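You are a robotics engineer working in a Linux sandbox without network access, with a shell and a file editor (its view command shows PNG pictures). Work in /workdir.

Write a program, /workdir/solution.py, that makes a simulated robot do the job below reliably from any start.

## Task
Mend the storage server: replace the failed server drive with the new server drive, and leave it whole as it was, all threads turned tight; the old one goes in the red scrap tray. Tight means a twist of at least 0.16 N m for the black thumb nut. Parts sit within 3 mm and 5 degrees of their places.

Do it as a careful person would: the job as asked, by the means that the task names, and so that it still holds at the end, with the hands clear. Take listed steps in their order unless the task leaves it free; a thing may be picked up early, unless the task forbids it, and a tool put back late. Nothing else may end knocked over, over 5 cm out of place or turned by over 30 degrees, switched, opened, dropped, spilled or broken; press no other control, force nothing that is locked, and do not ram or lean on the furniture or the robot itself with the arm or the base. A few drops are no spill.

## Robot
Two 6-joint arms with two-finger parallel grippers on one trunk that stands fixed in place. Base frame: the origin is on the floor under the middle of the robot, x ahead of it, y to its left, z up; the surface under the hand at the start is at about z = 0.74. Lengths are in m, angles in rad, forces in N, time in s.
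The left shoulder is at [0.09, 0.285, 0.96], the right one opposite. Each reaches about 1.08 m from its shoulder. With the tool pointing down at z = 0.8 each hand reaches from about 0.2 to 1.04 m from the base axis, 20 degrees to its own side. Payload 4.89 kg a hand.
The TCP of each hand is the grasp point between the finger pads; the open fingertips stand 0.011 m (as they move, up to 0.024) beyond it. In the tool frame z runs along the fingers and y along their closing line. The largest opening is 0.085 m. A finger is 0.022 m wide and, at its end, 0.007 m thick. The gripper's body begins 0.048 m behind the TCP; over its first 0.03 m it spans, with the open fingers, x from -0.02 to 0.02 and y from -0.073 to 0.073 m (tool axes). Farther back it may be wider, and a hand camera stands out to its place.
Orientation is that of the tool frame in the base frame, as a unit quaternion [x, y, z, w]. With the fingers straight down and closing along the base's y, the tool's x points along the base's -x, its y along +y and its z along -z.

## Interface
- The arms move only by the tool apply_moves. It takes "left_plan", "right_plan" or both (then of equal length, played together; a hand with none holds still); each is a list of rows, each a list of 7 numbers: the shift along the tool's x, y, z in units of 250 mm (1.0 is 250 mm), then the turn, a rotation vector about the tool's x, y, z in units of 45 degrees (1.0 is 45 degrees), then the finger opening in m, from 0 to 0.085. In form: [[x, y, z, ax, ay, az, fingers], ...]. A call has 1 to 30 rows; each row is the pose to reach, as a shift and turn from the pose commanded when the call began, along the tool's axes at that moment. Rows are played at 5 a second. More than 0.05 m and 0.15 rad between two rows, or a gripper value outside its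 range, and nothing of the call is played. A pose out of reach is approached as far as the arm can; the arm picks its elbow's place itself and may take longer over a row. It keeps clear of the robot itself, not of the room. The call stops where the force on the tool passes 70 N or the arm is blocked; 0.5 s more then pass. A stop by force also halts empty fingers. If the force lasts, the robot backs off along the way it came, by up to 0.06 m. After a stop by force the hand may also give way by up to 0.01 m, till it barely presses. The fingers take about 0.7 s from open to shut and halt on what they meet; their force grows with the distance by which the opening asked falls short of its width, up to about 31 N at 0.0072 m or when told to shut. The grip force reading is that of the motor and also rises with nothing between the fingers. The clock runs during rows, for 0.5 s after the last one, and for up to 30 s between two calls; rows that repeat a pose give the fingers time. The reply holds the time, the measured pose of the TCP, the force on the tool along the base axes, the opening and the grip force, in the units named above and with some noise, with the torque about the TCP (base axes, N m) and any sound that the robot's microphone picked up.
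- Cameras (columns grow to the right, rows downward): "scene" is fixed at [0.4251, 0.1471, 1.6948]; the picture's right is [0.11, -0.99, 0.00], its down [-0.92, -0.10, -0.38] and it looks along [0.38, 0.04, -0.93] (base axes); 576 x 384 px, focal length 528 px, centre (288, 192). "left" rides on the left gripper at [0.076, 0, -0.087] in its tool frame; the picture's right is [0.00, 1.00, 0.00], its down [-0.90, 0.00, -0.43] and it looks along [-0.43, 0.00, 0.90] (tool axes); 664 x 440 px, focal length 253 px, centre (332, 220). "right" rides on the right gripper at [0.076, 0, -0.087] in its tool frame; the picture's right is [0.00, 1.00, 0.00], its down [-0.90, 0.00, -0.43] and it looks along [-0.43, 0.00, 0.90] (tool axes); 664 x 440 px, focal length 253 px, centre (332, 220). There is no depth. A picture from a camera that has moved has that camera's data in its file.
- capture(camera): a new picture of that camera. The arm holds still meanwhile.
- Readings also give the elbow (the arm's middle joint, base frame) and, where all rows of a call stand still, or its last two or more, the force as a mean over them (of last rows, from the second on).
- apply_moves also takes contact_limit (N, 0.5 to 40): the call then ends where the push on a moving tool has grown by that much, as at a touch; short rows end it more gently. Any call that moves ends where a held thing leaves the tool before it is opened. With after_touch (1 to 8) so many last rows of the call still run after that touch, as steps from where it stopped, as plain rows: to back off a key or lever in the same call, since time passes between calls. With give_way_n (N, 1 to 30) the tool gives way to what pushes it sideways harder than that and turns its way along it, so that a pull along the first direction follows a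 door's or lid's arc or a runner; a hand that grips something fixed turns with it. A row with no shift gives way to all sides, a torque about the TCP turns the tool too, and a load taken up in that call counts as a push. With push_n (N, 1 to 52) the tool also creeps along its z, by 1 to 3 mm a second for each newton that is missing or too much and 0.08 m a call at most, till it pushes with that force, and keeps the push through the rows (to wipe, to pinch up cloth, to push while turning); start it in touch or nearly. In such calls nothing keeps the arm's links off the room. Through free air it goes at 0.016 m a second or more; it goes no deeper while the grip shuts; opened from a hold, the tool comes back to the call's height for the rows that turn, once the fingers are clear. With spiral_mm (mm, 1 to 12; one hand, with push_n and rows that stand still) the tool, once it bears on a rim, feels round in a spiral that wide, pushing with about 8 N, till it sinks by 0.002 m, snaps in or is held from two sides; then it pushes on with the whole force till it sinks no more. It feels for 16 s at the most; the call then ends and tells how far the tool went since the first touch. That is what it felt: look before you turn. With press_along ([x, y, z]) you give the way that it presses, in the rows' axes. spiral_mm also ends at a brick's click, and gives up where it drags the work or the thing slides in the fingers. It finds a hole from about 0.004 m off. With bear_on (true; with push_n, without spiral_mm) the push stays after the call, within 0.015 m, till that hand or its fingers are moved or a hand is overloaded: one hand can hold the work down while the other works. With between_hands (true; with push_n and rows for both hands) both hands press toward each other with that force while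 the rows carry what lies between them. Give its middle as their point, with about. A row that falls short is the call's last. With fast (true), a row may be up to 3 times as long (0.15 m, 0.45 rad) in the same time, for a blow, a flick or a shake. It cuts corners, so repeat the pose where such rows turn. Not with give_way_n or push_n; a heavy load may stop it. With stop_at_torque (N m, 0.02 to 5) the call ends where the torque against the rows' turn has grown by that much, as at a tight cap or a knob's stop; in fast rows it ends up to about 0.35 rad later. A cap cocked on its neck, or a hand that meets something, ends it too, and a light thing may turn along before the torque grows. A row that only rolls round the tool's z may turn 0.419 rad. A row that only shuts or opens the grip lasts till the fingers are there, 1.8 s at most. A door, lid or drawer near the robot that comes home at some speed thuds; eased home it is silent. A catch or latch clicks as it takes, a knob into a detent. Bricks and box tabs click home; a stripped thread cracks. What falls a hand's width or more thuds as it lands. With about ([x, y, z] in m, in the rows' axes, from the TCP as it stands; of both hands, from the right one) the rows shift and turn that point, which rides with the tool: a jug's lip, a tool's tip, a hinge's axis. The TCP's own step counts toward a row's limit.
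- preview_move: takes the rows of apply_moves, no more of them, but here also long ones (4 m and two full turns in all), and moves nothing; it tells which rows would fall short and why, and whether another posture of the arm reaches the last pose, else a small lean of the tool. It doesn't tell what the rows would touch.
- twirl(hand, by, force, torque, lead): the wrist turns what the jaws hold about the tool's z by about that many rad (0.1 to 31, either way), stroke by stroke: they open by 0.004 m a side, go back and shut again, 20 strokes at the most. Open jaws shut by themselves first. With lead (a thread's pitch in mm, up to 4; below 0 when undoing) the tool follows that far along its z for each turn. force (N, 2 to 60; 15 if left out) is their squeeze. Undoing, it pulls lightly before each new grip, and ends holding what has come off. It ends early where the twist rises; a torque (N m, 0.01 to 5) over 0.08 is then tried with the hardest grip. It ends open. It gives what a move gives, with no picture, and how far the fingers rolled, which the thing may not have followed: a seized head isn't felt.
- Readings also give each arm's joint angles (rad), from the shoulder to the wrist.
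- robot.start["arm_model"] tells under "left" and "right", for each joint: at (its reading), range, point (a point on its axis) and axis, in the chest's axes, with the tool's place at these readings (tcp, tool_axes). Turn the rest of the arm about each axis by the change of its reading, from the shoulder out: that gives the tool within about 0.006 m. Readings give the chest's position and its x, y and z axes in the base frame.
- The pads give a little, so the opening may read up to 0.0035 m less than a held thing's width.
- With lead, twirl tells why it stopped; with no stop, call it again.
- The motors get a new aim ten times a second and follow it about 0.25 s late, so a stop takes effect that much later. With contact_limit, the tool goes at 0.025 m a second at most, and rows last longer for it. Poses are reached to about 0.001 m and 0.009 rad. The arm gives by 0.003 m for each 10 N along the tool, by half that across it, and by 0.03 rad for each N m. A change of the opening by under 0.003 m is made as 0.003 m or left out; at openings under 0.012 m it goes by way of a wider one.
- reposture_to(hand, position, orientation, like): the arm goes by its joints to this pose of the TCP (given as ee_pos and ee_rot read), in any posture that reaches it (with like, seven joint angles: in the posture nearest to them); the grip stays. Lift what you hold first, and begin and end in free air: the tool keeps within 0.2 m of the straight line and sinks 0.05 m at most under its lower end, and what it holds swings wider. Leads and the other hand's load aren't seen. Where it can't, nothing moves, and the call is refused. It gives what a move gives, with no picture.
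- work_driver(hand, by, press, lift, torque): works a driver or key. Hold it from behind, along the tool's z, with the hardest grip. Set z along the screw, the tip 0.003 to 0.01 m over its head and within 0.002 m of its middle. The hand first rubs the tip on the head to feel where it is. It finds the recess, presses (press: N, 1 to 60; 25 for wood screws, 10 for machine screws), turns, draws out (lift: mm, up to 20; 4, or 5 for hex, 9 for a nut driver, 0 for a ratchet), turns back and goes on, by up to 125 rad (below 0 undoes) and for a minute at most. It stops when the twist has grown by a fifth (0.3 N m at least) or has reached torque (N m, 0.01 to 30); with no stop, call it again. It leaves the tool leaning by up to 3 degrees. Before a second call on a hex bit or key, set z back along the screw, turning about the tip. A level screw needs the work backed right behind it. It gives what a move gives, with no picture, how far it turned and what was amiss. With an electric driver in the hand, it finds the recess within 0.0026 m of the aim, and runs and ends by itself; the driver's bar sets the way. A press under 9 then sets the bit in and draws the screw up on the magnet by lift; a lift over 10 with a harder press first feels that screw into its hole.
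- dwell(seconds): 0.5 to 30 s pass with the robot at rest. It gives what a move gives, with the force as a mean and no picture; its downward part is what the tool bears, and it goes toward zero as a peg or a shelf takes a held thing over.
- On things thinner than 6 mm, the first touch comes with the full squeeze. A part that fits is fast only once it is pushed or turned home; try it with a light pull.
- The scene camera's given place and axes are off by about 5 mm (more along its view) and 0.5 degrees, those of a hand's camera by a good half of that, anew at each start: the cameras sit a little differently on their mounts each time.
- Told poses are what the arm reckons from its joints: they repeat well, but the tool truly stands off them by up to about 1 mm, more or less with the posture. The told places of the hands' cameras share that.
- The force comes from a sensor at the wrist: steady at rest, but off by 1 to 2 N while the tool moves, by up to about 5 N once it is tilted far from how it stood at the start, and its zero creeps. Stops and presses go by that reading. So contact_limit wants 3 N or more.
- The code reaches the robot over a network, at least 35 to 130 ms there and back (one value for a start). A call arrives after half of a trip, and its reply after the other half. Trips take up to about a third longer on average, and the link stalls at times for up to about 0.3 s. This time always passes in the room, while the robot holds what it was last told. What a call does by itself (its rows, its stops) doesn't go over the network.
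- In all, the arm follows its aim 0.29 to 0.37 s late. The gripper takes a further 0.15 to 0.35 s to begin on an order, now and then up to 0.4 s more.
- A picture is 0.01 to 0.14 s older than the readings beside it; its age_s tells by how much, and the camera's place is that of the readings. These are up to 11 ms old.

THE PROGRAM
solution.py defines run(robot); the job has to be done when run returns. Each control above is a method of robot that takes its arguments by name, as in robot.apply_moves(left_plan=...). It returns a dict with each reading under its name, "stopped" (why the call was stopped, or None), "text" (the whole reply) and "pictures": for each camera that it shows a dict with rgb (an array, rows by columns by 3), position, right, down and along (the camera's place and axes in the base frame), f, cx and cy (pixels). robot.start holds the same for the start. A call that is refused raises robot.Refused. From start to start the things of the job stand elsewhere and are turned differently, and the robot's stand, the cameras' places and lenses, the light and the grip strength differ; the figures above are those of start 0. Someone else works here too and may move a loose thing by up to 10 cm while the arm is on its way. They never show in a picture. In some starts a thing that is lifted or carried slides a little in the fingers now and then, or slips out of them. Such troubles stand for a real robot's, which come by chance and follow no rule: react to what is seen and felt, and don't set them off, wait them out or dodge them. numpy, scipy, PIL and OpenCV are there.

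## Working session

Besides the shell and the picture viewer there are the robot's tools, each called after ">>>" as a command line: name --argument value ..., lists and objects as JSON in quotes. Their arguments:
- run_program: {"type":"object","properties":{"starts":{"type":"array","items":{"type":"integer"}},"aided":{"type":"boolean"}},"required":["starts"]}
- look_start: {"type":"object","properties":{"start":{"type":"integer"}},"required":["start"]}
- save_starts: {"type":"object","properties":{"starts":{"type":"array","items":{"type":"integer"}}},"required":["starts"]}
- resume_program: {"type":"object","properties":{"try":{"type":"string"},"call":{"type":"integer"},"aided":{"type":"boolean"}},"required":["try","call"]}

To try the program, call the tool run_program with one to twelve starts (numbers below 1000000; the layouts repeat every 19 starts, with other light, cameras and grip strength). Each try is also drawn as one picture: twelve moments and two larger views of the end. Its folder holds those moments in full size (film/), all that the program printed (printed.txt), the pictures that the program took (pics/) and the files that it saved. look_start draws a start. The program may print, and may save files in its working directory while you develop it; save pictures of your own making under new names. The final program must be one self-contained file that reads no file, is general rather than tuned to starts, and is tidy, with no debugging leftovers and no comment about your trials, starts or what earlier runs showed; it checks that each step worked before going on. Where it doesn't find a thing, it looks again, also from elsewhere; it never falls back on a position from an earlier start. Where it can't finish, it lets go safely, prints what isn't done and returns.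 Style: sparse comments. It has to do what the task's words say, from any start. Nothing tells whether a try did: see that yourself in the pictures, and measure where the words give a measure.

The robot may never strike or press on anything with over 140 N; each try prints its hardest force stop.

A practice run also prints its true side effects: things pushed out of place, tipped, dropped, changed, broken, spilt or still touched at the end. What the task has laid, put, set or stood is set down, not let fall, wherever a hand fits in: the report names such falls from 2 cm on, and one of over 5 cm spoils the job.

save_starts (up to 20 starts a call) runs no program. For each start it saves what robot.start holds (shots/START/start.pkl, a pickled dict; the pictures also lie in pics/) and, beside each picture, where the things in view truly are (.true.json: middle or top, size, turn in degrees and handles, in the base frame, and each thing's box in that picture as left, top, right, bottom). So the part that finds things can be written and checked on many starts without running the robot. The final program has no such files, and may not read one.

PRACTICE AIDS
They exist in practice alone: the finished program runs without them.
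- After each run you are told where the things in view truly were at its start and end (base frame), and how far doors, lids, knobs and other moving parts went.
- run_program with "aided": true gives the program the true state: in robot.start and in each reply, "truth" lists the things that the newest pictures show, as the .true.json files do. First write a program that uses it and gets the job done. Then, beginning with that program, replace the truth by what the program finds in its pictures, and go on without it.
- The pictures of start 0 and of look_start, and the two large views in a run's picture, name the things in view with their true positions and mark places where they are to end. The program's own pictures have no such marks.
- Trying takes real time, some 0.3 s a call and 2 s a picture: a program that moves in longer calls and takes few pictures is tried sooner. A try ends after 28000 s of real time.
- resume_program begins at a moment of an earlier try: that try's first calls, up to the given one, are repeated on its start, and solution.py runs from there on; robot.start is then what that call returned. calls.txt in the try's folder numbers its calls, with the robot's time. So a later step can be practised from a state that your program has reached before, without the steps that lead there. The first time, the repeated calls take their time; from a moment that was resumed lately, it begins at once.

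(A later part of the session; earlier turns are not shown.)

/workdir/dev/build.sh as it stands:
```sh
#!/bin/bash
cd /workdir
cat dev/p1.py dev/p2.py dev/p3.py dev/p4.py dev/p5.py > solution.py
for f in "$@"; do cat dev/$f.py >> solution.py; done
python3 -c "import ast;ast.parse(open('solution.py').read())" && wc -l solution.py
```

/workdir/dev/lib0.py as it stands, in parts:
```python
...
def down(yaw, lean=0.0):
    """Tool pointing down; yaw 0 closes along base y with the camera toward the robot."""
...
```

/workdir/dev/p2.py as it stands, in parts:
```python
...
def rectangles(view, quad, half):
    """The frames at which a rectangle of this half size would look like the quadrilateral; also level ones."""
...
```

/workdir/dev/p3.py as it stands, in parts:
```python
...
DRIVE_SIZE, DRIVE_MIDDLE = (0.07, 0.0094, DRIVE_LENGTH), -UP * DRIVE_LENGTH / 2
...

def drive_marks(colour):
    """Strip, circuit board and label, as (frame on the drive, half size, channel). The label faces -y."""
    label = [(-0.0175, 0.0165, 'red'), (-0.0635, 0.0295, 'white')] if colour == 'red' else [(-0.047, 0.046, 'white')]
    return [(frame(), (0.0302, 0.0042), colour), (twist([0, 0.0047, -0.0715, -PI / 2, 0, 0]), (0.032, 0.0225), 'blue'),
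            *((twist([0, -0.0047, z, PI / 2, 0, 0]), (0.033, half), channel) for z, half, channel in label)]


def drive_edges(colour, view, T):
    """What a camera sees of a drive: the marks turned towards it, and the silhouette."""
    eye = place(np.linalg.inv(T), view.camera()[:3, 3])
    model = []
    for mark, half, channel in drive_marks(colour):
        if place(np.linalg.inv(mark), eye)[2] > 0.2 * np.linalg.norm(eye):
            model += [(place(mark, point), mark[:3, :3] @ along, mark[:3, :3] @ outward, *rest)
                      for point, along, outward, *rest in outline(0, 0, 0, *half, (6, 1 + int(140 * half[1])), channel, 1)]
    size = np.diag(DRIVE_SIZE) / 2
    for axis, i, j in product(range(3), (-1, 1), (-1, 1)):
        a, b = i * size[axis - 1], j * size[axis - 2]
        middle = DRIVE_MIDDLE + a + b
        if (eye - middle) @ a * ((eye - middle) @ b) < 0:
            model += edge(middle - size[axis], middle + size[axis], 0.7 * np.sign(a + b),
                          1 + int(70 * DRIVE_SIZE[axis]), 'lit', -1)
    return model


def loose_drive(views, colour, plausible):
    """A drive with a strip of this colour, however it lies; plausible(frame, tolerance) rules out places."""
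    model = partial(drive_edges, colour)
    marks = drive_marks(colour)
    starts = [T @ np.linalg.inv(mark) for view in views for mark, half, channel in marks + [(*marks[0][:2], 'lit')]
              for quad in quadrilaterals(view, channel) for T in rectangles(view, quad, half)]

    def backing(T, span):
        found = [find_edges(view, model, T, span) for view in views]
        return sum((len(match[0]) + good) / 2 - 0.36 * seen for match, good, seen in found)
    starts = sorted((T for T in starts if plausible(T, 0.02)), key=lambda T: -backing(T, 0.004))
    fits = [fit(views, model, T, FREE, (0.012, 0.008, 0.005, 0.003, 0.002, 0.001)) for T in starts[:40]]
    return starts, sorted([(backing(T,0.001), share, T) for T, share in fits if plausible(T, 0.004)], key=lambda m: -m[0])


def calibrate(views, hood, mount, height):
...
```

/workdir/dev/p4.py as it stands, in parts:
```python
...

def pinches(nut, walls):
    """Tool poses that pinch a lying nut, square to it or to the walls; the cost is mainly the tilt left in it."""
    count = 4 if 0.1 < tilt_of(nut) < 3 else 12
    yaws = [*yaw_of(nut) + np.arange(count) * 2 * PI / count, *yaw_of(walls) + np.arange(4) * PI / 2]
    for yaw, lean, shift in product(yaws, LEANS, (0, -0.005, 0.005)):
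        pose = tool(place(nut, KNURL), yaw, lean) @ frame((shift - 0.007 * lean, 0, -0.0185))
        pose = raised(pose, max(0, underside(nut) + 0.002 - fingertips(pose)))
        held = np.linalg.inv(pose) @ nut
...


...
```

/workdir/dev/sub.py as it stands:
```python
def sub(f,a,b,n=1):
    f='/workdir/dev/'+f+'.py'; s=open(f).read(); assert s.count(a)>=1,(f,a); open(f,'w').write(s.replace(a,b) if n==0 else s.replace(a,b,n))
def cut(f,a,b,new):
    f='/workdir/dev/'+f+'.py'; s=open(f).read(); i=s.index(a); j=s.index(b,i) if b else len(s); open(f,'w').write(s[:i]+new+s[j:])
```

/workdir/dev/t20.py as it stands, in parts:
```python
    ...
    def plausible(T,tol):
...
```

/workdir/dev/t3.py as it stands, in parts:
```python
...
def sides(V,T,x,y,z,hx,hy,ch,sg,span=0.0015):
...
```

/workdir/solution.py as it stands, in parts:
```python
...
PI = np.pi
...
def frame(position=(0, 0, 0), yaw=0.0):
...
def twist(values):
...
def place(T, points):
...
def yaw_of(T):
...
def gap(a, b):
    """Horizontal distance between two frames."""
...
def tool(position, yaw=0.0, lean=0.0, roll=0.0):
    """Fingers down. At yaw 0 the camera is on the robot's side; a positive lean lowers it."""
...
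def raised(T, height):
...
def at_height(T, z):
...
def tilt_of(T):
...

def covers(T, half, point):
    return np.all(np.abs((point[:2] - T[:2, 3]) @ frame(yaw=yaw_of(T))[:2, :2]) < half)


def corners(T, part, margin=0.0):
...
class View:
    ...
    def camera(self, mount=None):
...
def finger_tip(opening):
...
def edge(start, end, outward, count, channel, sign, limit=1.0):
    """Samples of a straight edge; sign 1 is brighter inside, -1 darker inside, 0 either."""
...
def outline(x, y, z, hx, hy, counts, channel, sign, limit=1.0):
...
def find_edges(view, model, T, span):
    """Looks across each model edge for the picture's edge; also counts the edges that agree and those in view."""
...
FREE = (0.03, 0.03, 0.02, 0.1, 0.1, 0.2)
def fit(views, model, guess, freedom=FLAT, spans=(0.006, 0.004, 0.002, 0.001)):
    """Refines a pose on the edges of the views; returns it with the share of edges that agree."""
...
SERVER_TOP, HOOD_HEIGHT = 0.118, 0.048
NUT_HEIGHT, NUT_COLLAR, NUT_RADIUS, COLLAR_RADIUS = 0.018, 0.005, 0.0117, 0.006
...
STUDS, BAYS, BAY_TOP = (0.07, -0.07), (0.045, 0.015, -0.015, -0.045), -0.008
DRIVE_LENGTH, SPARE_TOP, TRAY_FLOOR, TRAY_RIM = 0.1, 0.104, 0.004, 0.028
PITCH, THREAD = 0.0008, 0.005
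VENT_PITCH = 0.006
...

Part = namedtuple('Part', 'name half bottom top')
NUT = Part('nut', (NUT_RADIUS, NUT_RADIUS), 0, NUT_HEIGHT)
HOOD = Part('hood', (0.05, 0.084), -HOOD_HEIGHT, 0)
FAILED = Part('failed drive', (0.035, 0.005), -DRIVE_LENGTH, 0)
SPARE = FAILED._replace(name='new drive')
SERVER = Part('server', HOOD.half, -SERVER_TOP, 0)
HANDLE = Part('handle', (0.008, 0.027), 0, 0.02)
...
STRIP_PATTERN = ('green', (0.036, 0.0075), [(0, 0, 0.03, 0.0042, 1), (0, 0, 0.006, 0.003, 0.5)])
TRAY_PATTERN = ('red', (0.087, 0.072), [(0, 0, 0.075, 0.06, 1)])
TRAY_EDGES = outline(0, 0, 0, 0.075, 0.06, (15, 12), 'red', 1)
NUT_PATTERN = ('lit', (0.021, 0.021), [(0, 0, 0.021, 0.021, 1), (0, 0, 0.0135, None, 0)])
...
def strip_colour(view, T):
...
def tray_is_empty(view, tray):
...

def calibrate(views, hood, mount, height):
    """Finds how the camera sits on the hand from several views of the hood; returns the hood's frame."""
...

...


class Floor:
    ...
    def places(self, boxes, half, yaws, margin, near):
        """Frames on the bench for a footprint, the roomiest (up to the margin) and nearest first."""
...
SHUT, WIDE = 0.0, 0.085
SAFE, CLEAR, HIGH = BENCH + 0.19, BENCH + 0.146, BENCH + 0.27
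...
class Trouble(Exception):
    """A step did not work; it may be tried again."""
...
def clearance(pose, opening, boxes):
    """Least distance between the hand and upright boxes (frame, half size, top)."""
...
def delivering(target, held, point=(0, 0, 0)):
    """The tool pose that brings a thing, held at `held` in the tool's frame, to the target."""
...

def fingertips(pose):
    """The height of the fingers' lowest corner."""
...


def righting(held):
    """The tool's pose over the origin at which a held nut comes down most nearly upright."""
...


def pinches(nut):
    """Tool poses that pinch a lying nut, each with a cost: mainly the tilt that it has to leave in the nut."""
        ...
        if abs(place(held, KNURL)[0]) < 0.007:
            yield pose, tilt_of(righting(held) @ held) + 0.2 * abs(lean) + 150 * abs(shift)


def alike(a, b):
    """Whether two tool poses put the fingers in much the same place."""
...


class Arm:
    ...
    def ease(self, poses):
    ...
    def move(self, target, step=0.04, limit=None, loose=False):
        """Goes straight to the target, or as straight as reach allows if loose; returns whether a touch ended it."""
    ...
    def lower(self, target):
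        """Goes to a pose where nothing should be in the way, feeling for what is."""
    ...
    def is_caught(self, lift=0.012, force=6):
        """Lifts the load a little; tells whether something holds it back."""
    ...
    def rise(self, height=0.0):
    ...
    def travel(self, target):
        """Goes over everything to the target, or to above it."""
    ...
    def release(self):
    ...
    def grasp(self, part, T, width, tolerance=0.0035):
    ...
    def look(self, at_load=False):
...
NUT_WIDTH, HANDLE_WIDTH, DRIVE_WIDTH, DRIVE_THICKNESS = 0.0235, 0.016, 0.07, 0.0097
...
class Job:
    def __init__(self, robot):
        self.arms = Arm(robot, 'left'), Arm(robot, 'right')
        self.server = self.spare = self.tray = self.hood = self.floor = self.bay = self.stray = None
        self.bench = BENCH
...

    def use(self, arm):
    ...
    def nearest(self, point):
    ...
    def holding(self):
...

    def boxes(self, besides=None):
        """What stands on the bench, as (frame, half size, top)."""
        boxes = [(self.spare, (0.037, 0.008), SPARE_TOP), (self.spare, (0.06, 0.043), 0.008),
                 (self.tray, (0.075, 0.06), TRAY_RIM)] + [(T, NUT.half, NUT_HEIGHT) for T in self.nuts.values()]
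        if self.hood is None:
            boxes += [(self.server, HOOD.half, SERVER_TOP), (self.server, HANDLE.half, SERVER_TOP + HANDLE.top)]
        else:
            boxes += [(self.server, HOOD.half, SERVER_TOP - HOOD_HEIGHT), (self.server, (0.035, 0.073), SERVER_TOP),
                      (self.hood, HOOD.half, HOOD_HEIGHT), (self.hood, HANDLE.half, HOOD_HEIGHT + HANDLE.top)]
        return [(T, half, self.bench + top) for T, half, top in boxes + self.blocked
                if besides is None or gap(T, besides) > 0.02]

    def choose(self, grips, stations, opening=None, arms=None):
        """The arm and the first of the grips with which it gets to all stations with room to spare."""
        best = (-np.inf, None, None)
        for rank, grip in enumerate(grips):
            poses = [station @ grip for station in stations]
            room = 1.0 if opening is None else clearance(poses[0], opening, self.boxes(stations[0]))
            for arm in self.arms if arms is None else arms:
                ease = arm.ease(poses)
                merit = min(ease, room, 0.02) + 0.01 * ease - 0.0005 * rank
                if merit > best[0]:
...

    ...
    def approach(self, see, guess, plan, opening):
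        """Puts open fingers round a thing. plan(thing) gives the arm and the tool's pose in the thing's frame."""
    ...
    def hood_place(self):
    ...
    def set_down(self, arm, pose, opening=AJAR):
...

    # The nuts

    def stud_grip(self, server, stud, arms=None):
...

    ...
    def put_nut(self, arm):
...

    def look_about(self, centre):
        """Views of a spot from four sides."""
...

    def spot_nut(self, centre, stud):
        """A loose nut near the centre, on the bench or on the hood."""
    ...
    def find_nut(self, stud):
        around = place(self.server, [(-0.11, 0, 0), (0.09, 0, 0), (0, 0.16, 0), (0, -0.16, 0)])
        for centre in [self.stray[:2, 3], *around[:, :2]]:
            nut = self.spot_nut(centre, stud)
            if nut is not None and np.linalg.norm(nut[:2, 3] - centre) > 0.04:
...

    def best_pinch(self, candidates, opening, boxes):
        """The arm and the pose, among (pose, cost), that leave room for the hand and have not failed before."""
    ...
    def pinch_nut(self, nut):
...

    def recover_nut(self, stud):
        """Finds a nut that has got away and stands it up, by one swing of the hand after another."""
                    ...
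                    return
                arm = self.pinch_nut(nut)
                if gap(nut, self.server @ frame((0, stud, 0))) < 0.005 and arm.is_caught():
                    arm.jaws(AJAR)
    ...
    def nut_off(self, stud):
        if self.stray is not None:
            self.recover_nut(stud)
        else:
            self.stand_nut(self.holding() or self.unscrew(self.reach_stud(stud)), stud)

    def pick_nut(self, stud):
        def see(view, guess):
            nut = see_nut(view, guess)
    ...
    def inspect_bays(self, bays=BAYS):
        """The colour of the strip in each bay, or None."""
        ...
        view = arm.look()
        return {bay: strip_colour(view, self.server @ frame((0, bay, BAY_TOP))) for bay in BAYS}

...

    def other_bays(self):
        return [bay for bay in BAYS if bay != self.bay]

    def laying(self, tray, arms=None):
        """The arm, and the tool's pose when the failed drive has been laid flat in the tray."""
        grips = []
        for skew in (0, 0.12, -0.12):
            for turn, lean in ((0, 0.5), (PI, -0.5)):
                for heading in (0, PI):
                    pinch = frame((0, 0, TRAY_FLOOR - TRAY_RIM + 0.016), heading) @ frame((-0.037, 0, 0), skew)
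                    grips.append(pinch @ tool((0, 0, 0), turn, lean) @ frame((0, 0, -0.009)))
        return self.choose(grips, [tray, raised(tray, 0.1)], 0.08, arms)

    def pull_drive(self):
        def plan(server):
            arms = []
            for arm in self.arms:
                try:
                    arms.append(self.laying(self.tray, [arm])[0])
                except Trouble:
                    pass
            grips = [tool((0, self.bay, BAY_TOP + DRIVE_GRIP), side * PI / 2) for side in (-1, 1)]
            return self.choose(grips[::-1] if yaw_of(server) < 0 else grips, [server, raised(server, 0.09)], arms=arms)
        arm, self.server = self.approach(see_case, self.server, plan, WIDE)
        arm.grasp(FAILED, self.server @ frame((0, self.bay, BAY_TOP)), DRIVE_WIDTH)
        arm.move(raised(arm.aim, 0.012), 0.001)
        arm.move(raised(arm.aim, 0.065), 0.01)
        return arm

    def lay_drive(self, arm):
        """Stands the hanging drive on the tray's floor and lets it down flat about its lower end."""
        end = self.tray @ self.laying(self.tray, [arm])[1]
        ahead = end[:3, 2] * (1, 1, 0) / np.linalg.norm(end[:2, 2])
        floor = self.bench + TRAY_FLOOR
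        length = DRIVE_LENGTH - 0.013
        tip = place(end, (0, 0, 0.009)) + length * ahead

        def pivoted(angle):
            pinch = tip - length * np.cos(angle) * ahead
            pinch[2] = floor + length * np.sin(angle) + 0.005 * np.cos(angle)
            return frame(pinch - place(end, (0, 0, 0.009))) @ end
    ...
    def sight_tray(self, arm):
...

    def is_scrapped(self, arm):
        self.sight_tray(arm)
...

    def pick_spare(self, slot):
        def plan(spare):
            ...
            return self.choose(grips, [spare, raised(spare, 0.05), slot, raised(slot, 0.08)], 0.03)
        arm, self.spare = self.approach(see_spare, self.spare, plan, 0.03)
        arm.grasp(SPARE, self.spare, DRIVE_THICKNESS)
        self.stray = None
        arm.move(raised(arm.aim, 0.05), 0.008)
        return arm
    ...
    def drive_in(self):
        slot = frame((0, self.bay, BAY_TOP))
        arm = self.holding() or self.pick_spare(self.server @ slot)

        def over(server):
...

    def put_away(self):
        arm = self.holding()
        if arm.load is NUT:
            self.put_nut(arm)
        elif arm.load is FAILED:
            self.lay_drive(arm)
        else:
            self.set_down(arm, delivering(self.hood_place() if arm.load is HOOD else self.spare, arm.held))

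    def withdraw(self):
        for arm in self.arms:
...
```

View /workdir/tmp/a.png

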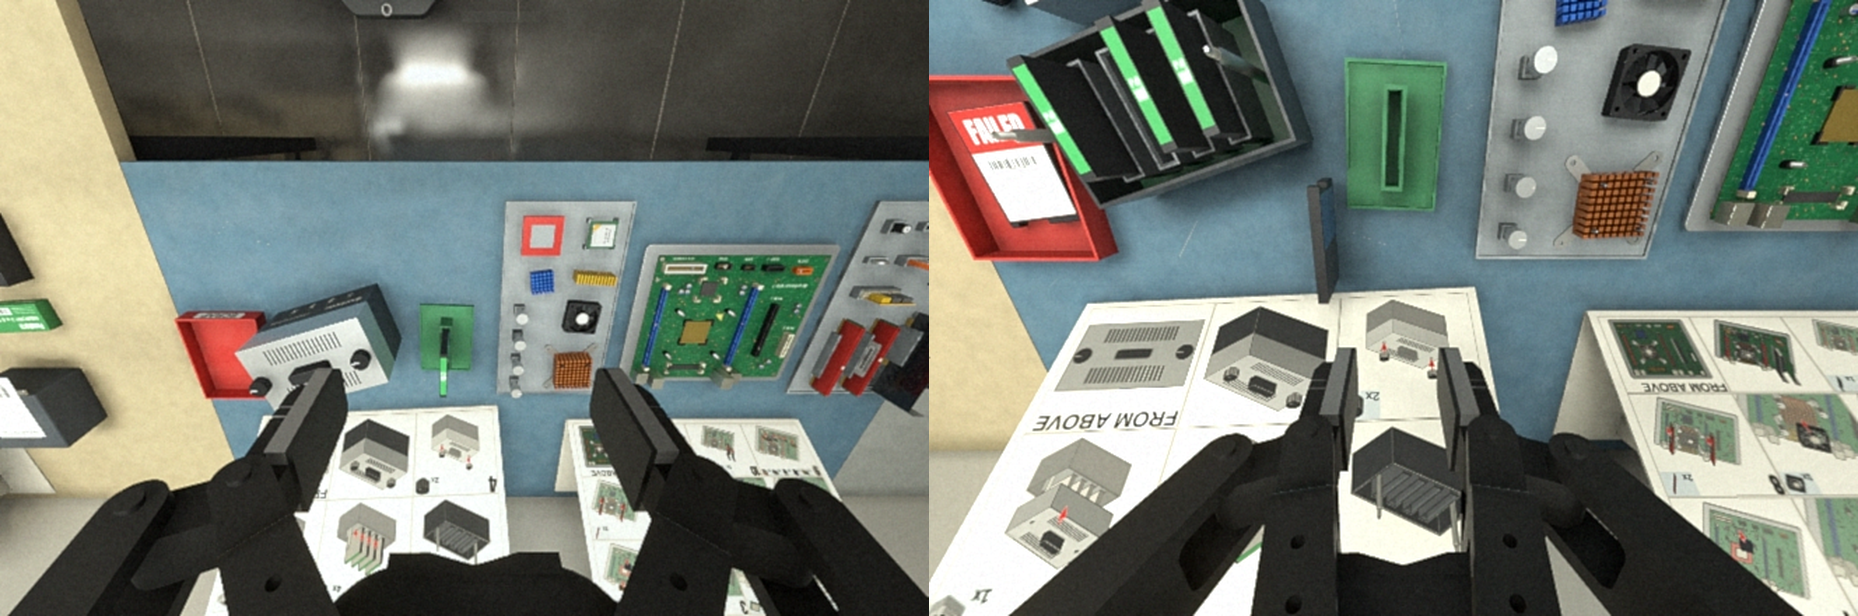

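```bash
cd /workdir/dev; cat > /tmp/e.py <<'E'
from sub import *
cut('p3','def drive_marks(','def calibrate(views','''def drive_marks(colour):
    """Strip, circuit board and label, as (frame on the drive, half size, channel). The label faces -y."""
    label = [(-0.0175, 0.0165, 'red'), (-0.0635, 0.0295, 'white')] if colour == 'red' else [(-0.047, 0.046, 'white')]
    return [(frame(), (0.0302, 0.0042), colour), (twist([0, 0.0047, -0.0715, -PI / 2, 0, 0]), (0.032, 0.0225), 'blue'),
            *((twist([0, -0.0047, z, PI / 2, 0, 0]), (0.033, half), channel) for z, half, channel in label)]


def drive_edges(colour, view, T):
    """What a camera sees of a drive: the marks turned towards it, and the silhouette."""
    eye = place(np.linalg.inv(T), view.camera()[:3, 3])
    model = []
    for mark, half, channel in drive_marks(colour):
        if place(np.linalg.inv(mark), eye)[2] > 0.2 * np.linalg.norm(eye):
            for point, along, outward, *rest in outline(0, 0, 0, *half, (6, 1 + int(140 * half[1])), channel, 1):
                model.append((place(mark, point), mark[:3, :3] @ along, mark[:3, :3] @ outward, *rest))
    size = np.diag(DRIVE_SIZE) / 2
    for axis, i, j in product(range(3), (-1, 1), (-1, 1)):
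        a, b = i * size[axis - 1], j * size[axis - 2]
        middle = DRIVE_MIDDLE + a + b
        if (eye - middle) @ a * ((eye - middle) @ b) < 0:
            model += edge(middle - size[axis], middle + size[axis], 0.7 * np.sign(a + b),
                          1 + int(70 * DRIVE_SIZE[axis]), 'lit', -1)
    return model


def loose_drive(views, colour, plausible):
    """A drive with a strip of this colour, however it lies, as (score, frame); plausible(frame, slack) limits where."""
    model, marks = partial(drive_edges, colour), drive_marks(colour)

    def score(T, span=0.001):
        found = [find_edges(view, model, T, span) for view in views]
        return sum((len(match[0]) + good) / 2 - 0.36 * seen for match, good, seen in found)

    def refine(starts):
        fits = [fit(views, model, T, FREE, (0.012, 0.008, 0.005, 0.003, 0.002, 0.001))[0] for T in starts]
        return [T for T in fits if plausible(T, 0.004)]
    starts = [T @ np.linalg.inv(mark) for view in views for mark, half, channel in marks + [(*marks[0][:2], 'lit')]
              for quad in quadrilaterals(view, channel) for T in rectangles(view, quad, half)]
    starts = sorted((T for T in starts if plausible(T, 0.02)), key=lambda T: -score(T, 0.004))
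    best = max(refine(starts[:40]), key=score, default=None)
    if best is None:
        return 0, None
    flips = [best @ twist([0, 0, z, *turn]) for z, turn in ((-0.094, (0, PI, 0)), (-0.1, (PI, 0, 0)), (0, (0, 0, PI)))]
    best = max([best] + refine(flips), key=score)
    return score(best), best


''')
sub('p3','''Part = namedtuple('Part', 'name half bottom top')''','''Part = namedtuple('Part', 'name half bottom top colour', defaults=[None])''')
sub('p3','''FAILED = Part('failed drive', (0.035, 0.005), -DRIVE_LENGTH, 0)
SPARE = FAILED._replace(name='new drive')''','''FAILED = Part('failed drive', (0.035, 0.005), -DRIVE_LENGTH, 0, 'red')
SPARE = FAILED._replace(name='new drive', colour='green')''')

cut('p4','def fingertips(','def righting(','''def fingertips(pose, opening=SHUT):
    """The height of the fingers' lowest corner."""
    half = opening / 2 + 0.007
    return place(pose, [(x, y, finger_tip(opening)) for x in (-0.011, 0.011) for y in (-half, half)])[:, 2].min()


''')
sub('p4','''def pinches(nut, walls):
    """Tool poses that pinch a lying nut, square to it or to the walls; the cost is mainly the tilt left in it."""''','''def nut_pinches(nut, walls):
    """(Pose, width, cost) for a lying nut, square to it or to the walls; the cost is mainly the tilt left in it."""''')
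sub('p4','''            yield pose, tilt_of(righting(held) @ held) + 0.2 * abs(lean) + 150 * abs(shift)
''','''            yield pose, 0.021, tilt_of(righting(held) @ held) + 0.2 * abs(lean) + 150 * abs(shift)


def restings(part, held, width):
    """(Pose over the origin, cost) for putting a held drive down: the new one should stand, the failed one lie."""
    for turn in ((0, 0), (PI / 2, 0), (-PI / 2, 0), (0, PI / 2), (0, -PI / 2)):
        rest = twist([0, 0, 0, *turn, 0]) @ frame(-DRIVE_MIDDLE)
        pose = rest @ np.linalg.inv(held)
        if slant_of(pose) < 1.0:
            pose = delivering(rest, held, DRIVE_MIDDLE)
            lowest = min(corners(rest, part)[:, 2].min(), fingertips(pose, width))
            yield raised(pose, -lowest), slant_of(pose) ** 2 + 2 * (any(turn) if part is SPARE else not turn[0])


def drive_pinches(part, drive):
    """(Pose, width, cost) for a loose drive, by its faces or by its narrow sides."""
    outermost = corners(drive, part)
    for quarter, angle, z in product(range(4), np.arange(24) * PI / 12, (-0.012, -0.03, -0.05, -0.07, -0.088)):
        width = DRIVE_SIZE[1 - quarter % 2]
        for x in (0,) if quarter % 2 else (-0.023, 0, 0.023):
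            pose = drive @ tool((x, 0, z), quarter * PI / 2, angle) @ frame((0, 0, 0.009 - finger_tip(width)))
            lift = max(0, outermost[:, 2].min() + 0.001 - fingertips(pose, width))
            pose = raised(pose, lift)
            if slant_of(pose) < 0.9 and lift < 0.0115 and place(np.linalg.inv(pose), outermost)[:, 2].min() > -0.035:
                costs = [cost for _, cost in restings(part, np.linalg.inv(pose) @ drive, width)]
                arm = np.linalg.norm((pose[:3, 3] - place(drive, DRIVE_MIDDLE))[:2])
                yield pose, width, min(costs, default=9) + slant_of(pose) ** 2 + 30 * lift + 3 * arm
''')
sub('p1','''def covers(''','''def slant_of(pose):
    """How far the tool is from pointing straight down."""
    return PI - tilt_of(pose)


def covers(''')

sub('p5','''self.server = self.spare = self.tray = self.hood = self.floor = self.bay = self.stray = None''','''self.server = self.spare = self.holder = self.tray = self.hood = self.floor = self.bay = self.stray = None''')
cut('p5','    def boxes(self','    def choose(','''    def boxes(self, besides=None):
        """What stands on the bench, as (frame, half size, top)."""
        holder = self.spare if self.holder is None else self.holder
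        boxes = [(holder, (0.06, 0.043), 0.008), (holder, (0.04, 0.009), 0.034), (self.spare, SPARE.half, SPARE_TOP),
                 (self.tray, TRAY_HALF, TRAY_RIM)] + [(T, NUT.half, NUT_HEIGHT) for T in self.nuts.values()]
        if self.hood is None:
            boxes += [(self.server, HOOD.half, SERVER_TOP), (self.server, HANDLE.half, SERVER_TOP + HANDLE.top)]
        else:
            boxes += [(self.hood, HOOD.half, HOOD_HEIGHT), (self.hood, HANDLE.half, HOOD_HEIGHT + HANDLE.top),
                      (self.server, HOOD.half, SERVER_TOP - HOOD_HEIGHT),
                      (self.server, (0.035, 0.05), SERVER_TOP + BAY_TOP)]
            boxes += [(self.server @ frame((0, y, 0)), (0.004, 0.004), SERVER_TOP + 0.01) for y in STUDS]
        return [(T, half, self.bench + top) for T, half, top in boxes + self.blocked
                if T is not None and (besides is None or gap(T, besides) > 0.02)]

    def surroundings(self, point, besides=None):
        """The boxes, the bench itself, and a wall behind the work, where tall things may stand."""
        back = max(self.server[0, 3] + 0.11, point[0] + 0.08)
        return self.boxes(besides) + [(self.server, (1, 1), self.bench - 0.01), (frame((back + 1, 0, 0)), (1, 1), HIGH)]

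''')
sub('p3','''PITCH, THREAD =''','''TRAY_HALF = (0.075, 0.06)
PITCH, THREAD =''')
sub('p3','''(0, 0, 0.075, 0.06, 1)''','''(0, 0, *TRAY_HALF, 1)''')
sub('p3','''outline(0, 0, 0, 0.075, 0.06, (15, 12), 'red', 1)''','''outline(0, 0, 0, *TRAY_HALF, (15, 12), 'red', 1)''')
cut('p5','    def look_about(self','    def spot_nut(','')
cut('p5','    def best_pinch(self','    def recover_nut(','')
sub('p5','''    # The nuts
''','''    # Parts that have got away

    def search_centres(self):
        around = place(self.server, [(-0.11, 0, 0), (0.09, 0, 0), (0, 0.16, 0), (0, -0.16, 0)])
        return [self.stray[:2, 3], *around[:, :2]]

    def look_about(self, centre, height=SAFE):
        """Views of a spot from the front, from above and from both sides."""
        arm = self.nearest(centre)
        arm.opening = WIDE
        aside, ahead = 0.05 + 0.7 * (height - SAFE), np.clip(self.server[0, 3] + 0.1 - centre[0], 0, 0.07)
        views = []
        for x, y, yaw in ((0, -aside, 1.5), (-aside, 0, 0), (ahead, 0, 0), (0, aside, -1.5)):
            arm.rise(height)
            arm.travel(tool((*centre + (x, y), height), yaw))
            views.append(arm.look())
        return views

    def roomiest(self, candidates, boxes, arms):
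        """The arm, pose and width, among (pose, width, cost), that leave room for the hand and have not failed."""
        def merit(arm, pose, width, cost):
            room = min(arm.ease([pose, at_height(pose, SAFE)]), clearance(pose, opening_for(width), boxes), 0.006)
            failures = sum(alike(pose, other) for other in self.balked)
            return 500 * room - cost - 3 * failures + 0.05 * (pose[0, 2] + np.cos(yaw_of(pose)))
        return max(((arm, *c) for c in candidates for arm in arms), key=lambda c: merit(*c))[:3]

    def pinch(self, part, T, candidates, boxes):
        arm, pose, width = self.roomiest(candidates, boxes, self.arms)
        self.use(arm).opening = opening_for(width)
        before = pose @ frame((0, 0, -0.03))
        arm.travel(raised(before, 0.04))
        self.balked.append(pose)
        arm.lower(before)
        if arm.move(pose, 0.0015, limit=4):
            arm.move(raised(arm.aim, 0.002))
        arm.grasp(part, T, width, 0.006)
        self.balked.pop()
        return arm

    # The nuts
''')
sub('p4','''def alike(a, b):''','''def opening_for(width):
    return min(width + 0.019, WIDE)


def alike(a, b):''')
sub('p5','''        around = place(self.server, [(-0.11, 0, 0), (0.09, 0, 0), (0, 0.16, 0), (0, -0.16, 0)])
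        for centre in [self.stray[:2, 3], *around[:, :2]]:
            nut''','''        for centre in self.search_centres():
            nut''')
sub('p5','''                arm = self.pinch_nut(nut)
''','''                boxes = [box for box in self.surroundings(nut[:3, 3]) if not covers(*box[:2], nut[:3, 3])]
                arm = self.pinch(NUT, nut, nut_pinches(nut, self.server), boxes)
''')
sub('p5','''    def other_bays(self):
        return [bay for bay in BAYS if bay != self.bay]
''','''    def other_bays(self):
        return [bay for bay in BAYS if bay != self.bay]

    def slot(self, bay):
        return self.server @ frame((0, bay, BAY_TOP))

    def may_lie(self, drive, slack):
        """Whether a loose drive could be here: borne by something, and not one of those in their bays."""
        lowest, middle = corners(drive, FAILED)[:, 2].min(), place(drive, DRIVE_MIDDLE)
        tops = [top for T, half, top in self.boxes() if covers(T, np.add(half, 0.05), middle)]
        return (self.bench - slack < lowest < max(tops, default=self.bench + 0.01) + slack
                and all(np.linalg.norm(middle - place(self.slot(bay), DRIVE_MIDDLE)) > 0.015
                        for bay in self.other_bays()))

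    def find_drive(self, part):
        for centre in self.search_centres():
            score, drive = loose_drive(self.look_about(centre, HIGH), part.colour, self.may_lie)
            if score > 20:
                height = max(SAFE, corners(drive, part)[:, 2].max() + 0.08)
                views = self.look_about(place(drive, DRIVE_MIDDLE)[:2], height)
                score, drive = loose_drive(views, part.colour, self.may_lie)
            if score > 40:
                return drive
            if self.inspect_bays(self.other_bays())[self.bay] == part.colour:
                return self.slot(self.bay)
        raise Trouble(f'the {part.name} is not to be seen')

    def put_drive(self, arm):
        """Puts a drive down from whatever grip: the failed one in the tray, the new one on the bench."""
        if arm.load is FAILED:
            spots, yaws = [raised(self.tray, TRAY_FLOOR - TRAY_RIM)], (-PI / 2, PI / 2)
        else:
            spots = self.floor.places(self.boxes(), (0.04, 0.04), [yaw_of(self.server)], 0.05, self.server[:3, 3])
            spots, yaws = list(spots)[:100:5], np.arange(-3, 5) * PI / 4
        boxes = self.surroundings(spots[0][:3, 3], spots[0])
        candidates = [(spot @ frame(yaw=yaw) @ pose, arm.width, cost + 0.05 * rank + 0.2 * abs(yaw))
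                      for pose, cost in restings(arm.load, arm.held, arm.width)
                      for rank, spot in enumerate(spots) for yaw in yaws]
        _, pose, width = self.roomiest(candidates, boxes, [arm])
        self.set_down(arm, pose, opening_for(width))
        self.stray = pose @ arm.held @ frame(DRIVE_MIDDLE)
        arm.move(arm.aim @ frame((0, 0, -0.035)), 0.01)

    def recover_drive(self, part, is_settled):
        for _ in range(6):
            if not self.holding():
                drive = self.find_drive(part)
                if is_settled(drive):
                    self.stray = None
                    return drive
                self.stray = drive @ frame(DRIVE_MIDDLE)
                arm = self.pinch(part, drive, drive_pinches(part, drive), self.surroundings(self.stray[:3, 3]))
                if arm.is_caught(0.02, 15):
                    self.balked.append(arm.pose)
                    arm.release()
                    raise Trouble(f'the {part.name} is caught')
            self.put_drive(self.holding())
        raise Trouble(f'the {part.name} does not settle')
''')
sub('p5','''strip_colour(view, self.server @ frame((0, bay, BAY_TOP)))''','''strip_colour(view, self.slot(bay))''')
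sub('p5','''arm.grasp(FAILED, self.server @ frame((0, self.bay, BAY_TOP)), DRIVE_WIDTH)''','''arm.grasp(FAILED, self.slot(self.bay), DRIVE_WIDTH)''')
cut('p5','    def is_scrapped(self','    def pick_spare(','''    def is_scrapped(self, drive):
        self.sight_tray(self.nearest(self.tray[:2, 3]))
        return all(covers(self.tray, TRAY_HALF, corner) for corner in corners(drive, FAILED))

    def drive_out(self):
        def in_bay(drive):
            return np.linalg.norm((drive - self.slot(self.bay))[:3, 3]) < 0.004
        if self.stray is not None and not in_bay(self.recover_drive(FAILED, lambda T: in_bay(T) or self.is_scrapped(T))):
            return
        arm = self.holding() or self.pull_drive()
        self.sight_tray(arm)
        self.lay_drive(arm)
        self.stray = self.tray
        self.sight_tray(arm)
        if tray_is_empty(arm.look(), self.tray):
            raise Trouble('the failed drive is not seen in the tray')
        self.stray = None

''')
sub('p5','''        arm, self.spare = self.approach(see_spare, self.spare, plan, 0.03)
        arm.grasp(SPARE, self.spare, DRIVE_THICKNESS)
        self.stray = None
''','''        if self.stray is not None:
            drive = self.recover_drive(SPARE, lambda T: tilt_of(T) < 0.06)
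            self.spare = frame(drive[:3, 3], yaw_of(drive))
        arm, spare = self.approach(see_spare, self.spare, plan, 0.03)
        arm.grasp(SPARE, spare, DRIVE_THICKNESS)
        self.holder, self.spare = spare if self.holder is None else self.holder, None
''')
sub('p5','''        arm = self.holding() or self.pick_spare(self.server @ slot)
''','''        arm = self.stray is None and self.holding() or self.pick_spare(self.server @ slot)
''')
cut('p5','    def put_away(self','    def withdraw(','''    def put_away(self):
        arm = self.holding()
        if arm.load is NUT:
            self.put_nut(arm)
        elif arm.load is HOOD:
            self.set_down(arm, delivering(self.hood_place(), arm.held))
        else:
            self.put_drive(arm)

''')
E
PYTHONPATH=. python3 /tmp/e.py; cd ..; dev/build.sh; awk 'length>120{print FILENAME": "FNR": "$0}' solution.py
```

```text
1740 solution.py
solution.py: 1616:         if self.stray is not None and not in_bay(self.recover_drive(FAILED, lambda T: in_bay(T) or self.is_scrapped(T))):
```

```bash
cd /workdir; ls; ls dev dev/old; wc -l dev/p*.py solution.py; cat dev/build.sh
```

```text
dev
pics
runs
shots
solution.py
start0
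tmp
dev:
L
N
build.sh
dbg.py
e1.py
e2.py
e3.py
e4.py
e5.py
e6.py
lib0.py
lib1.py
mont.py
old
p1.py
p2.py
p3.py
p4.py
p5.py
resume.py
state.py
sub.py
t1.py
t10.py
t11.py
t12.py
t13.py
t14.py
t15.py
t16.py
t2.py
t20.py
t3.py
t4.py
t5.py
t6.py
t7.py
t8.py
t9.py
v.py
vis0.py
x.py

dev/old:
c4
c6
c7
p1.py
p2.py
p3.py
p4.py
p5.py
solution_026.py
solution_031.py
x_drive.py
x_hood.py
x_nut.py
x_wall.py
    88 dev/p1.py
   249 dev/p2.py
   382 dev/p3.py
   295 dev/p4.py
   726 dev/p5.py
  1740 solution.py
  3480 total
#!/bin/bash
cd /workdir
cat dev/p1.py dev/p2.py dev/p3.py dev/p4.py dev/p5.py > solution.py
for f in "$@"; do cat dev/$f.py >> solution.py; done
python3 -c "import ast;ast.parse(open('solution.py').read())" && wc -l solution.py
```

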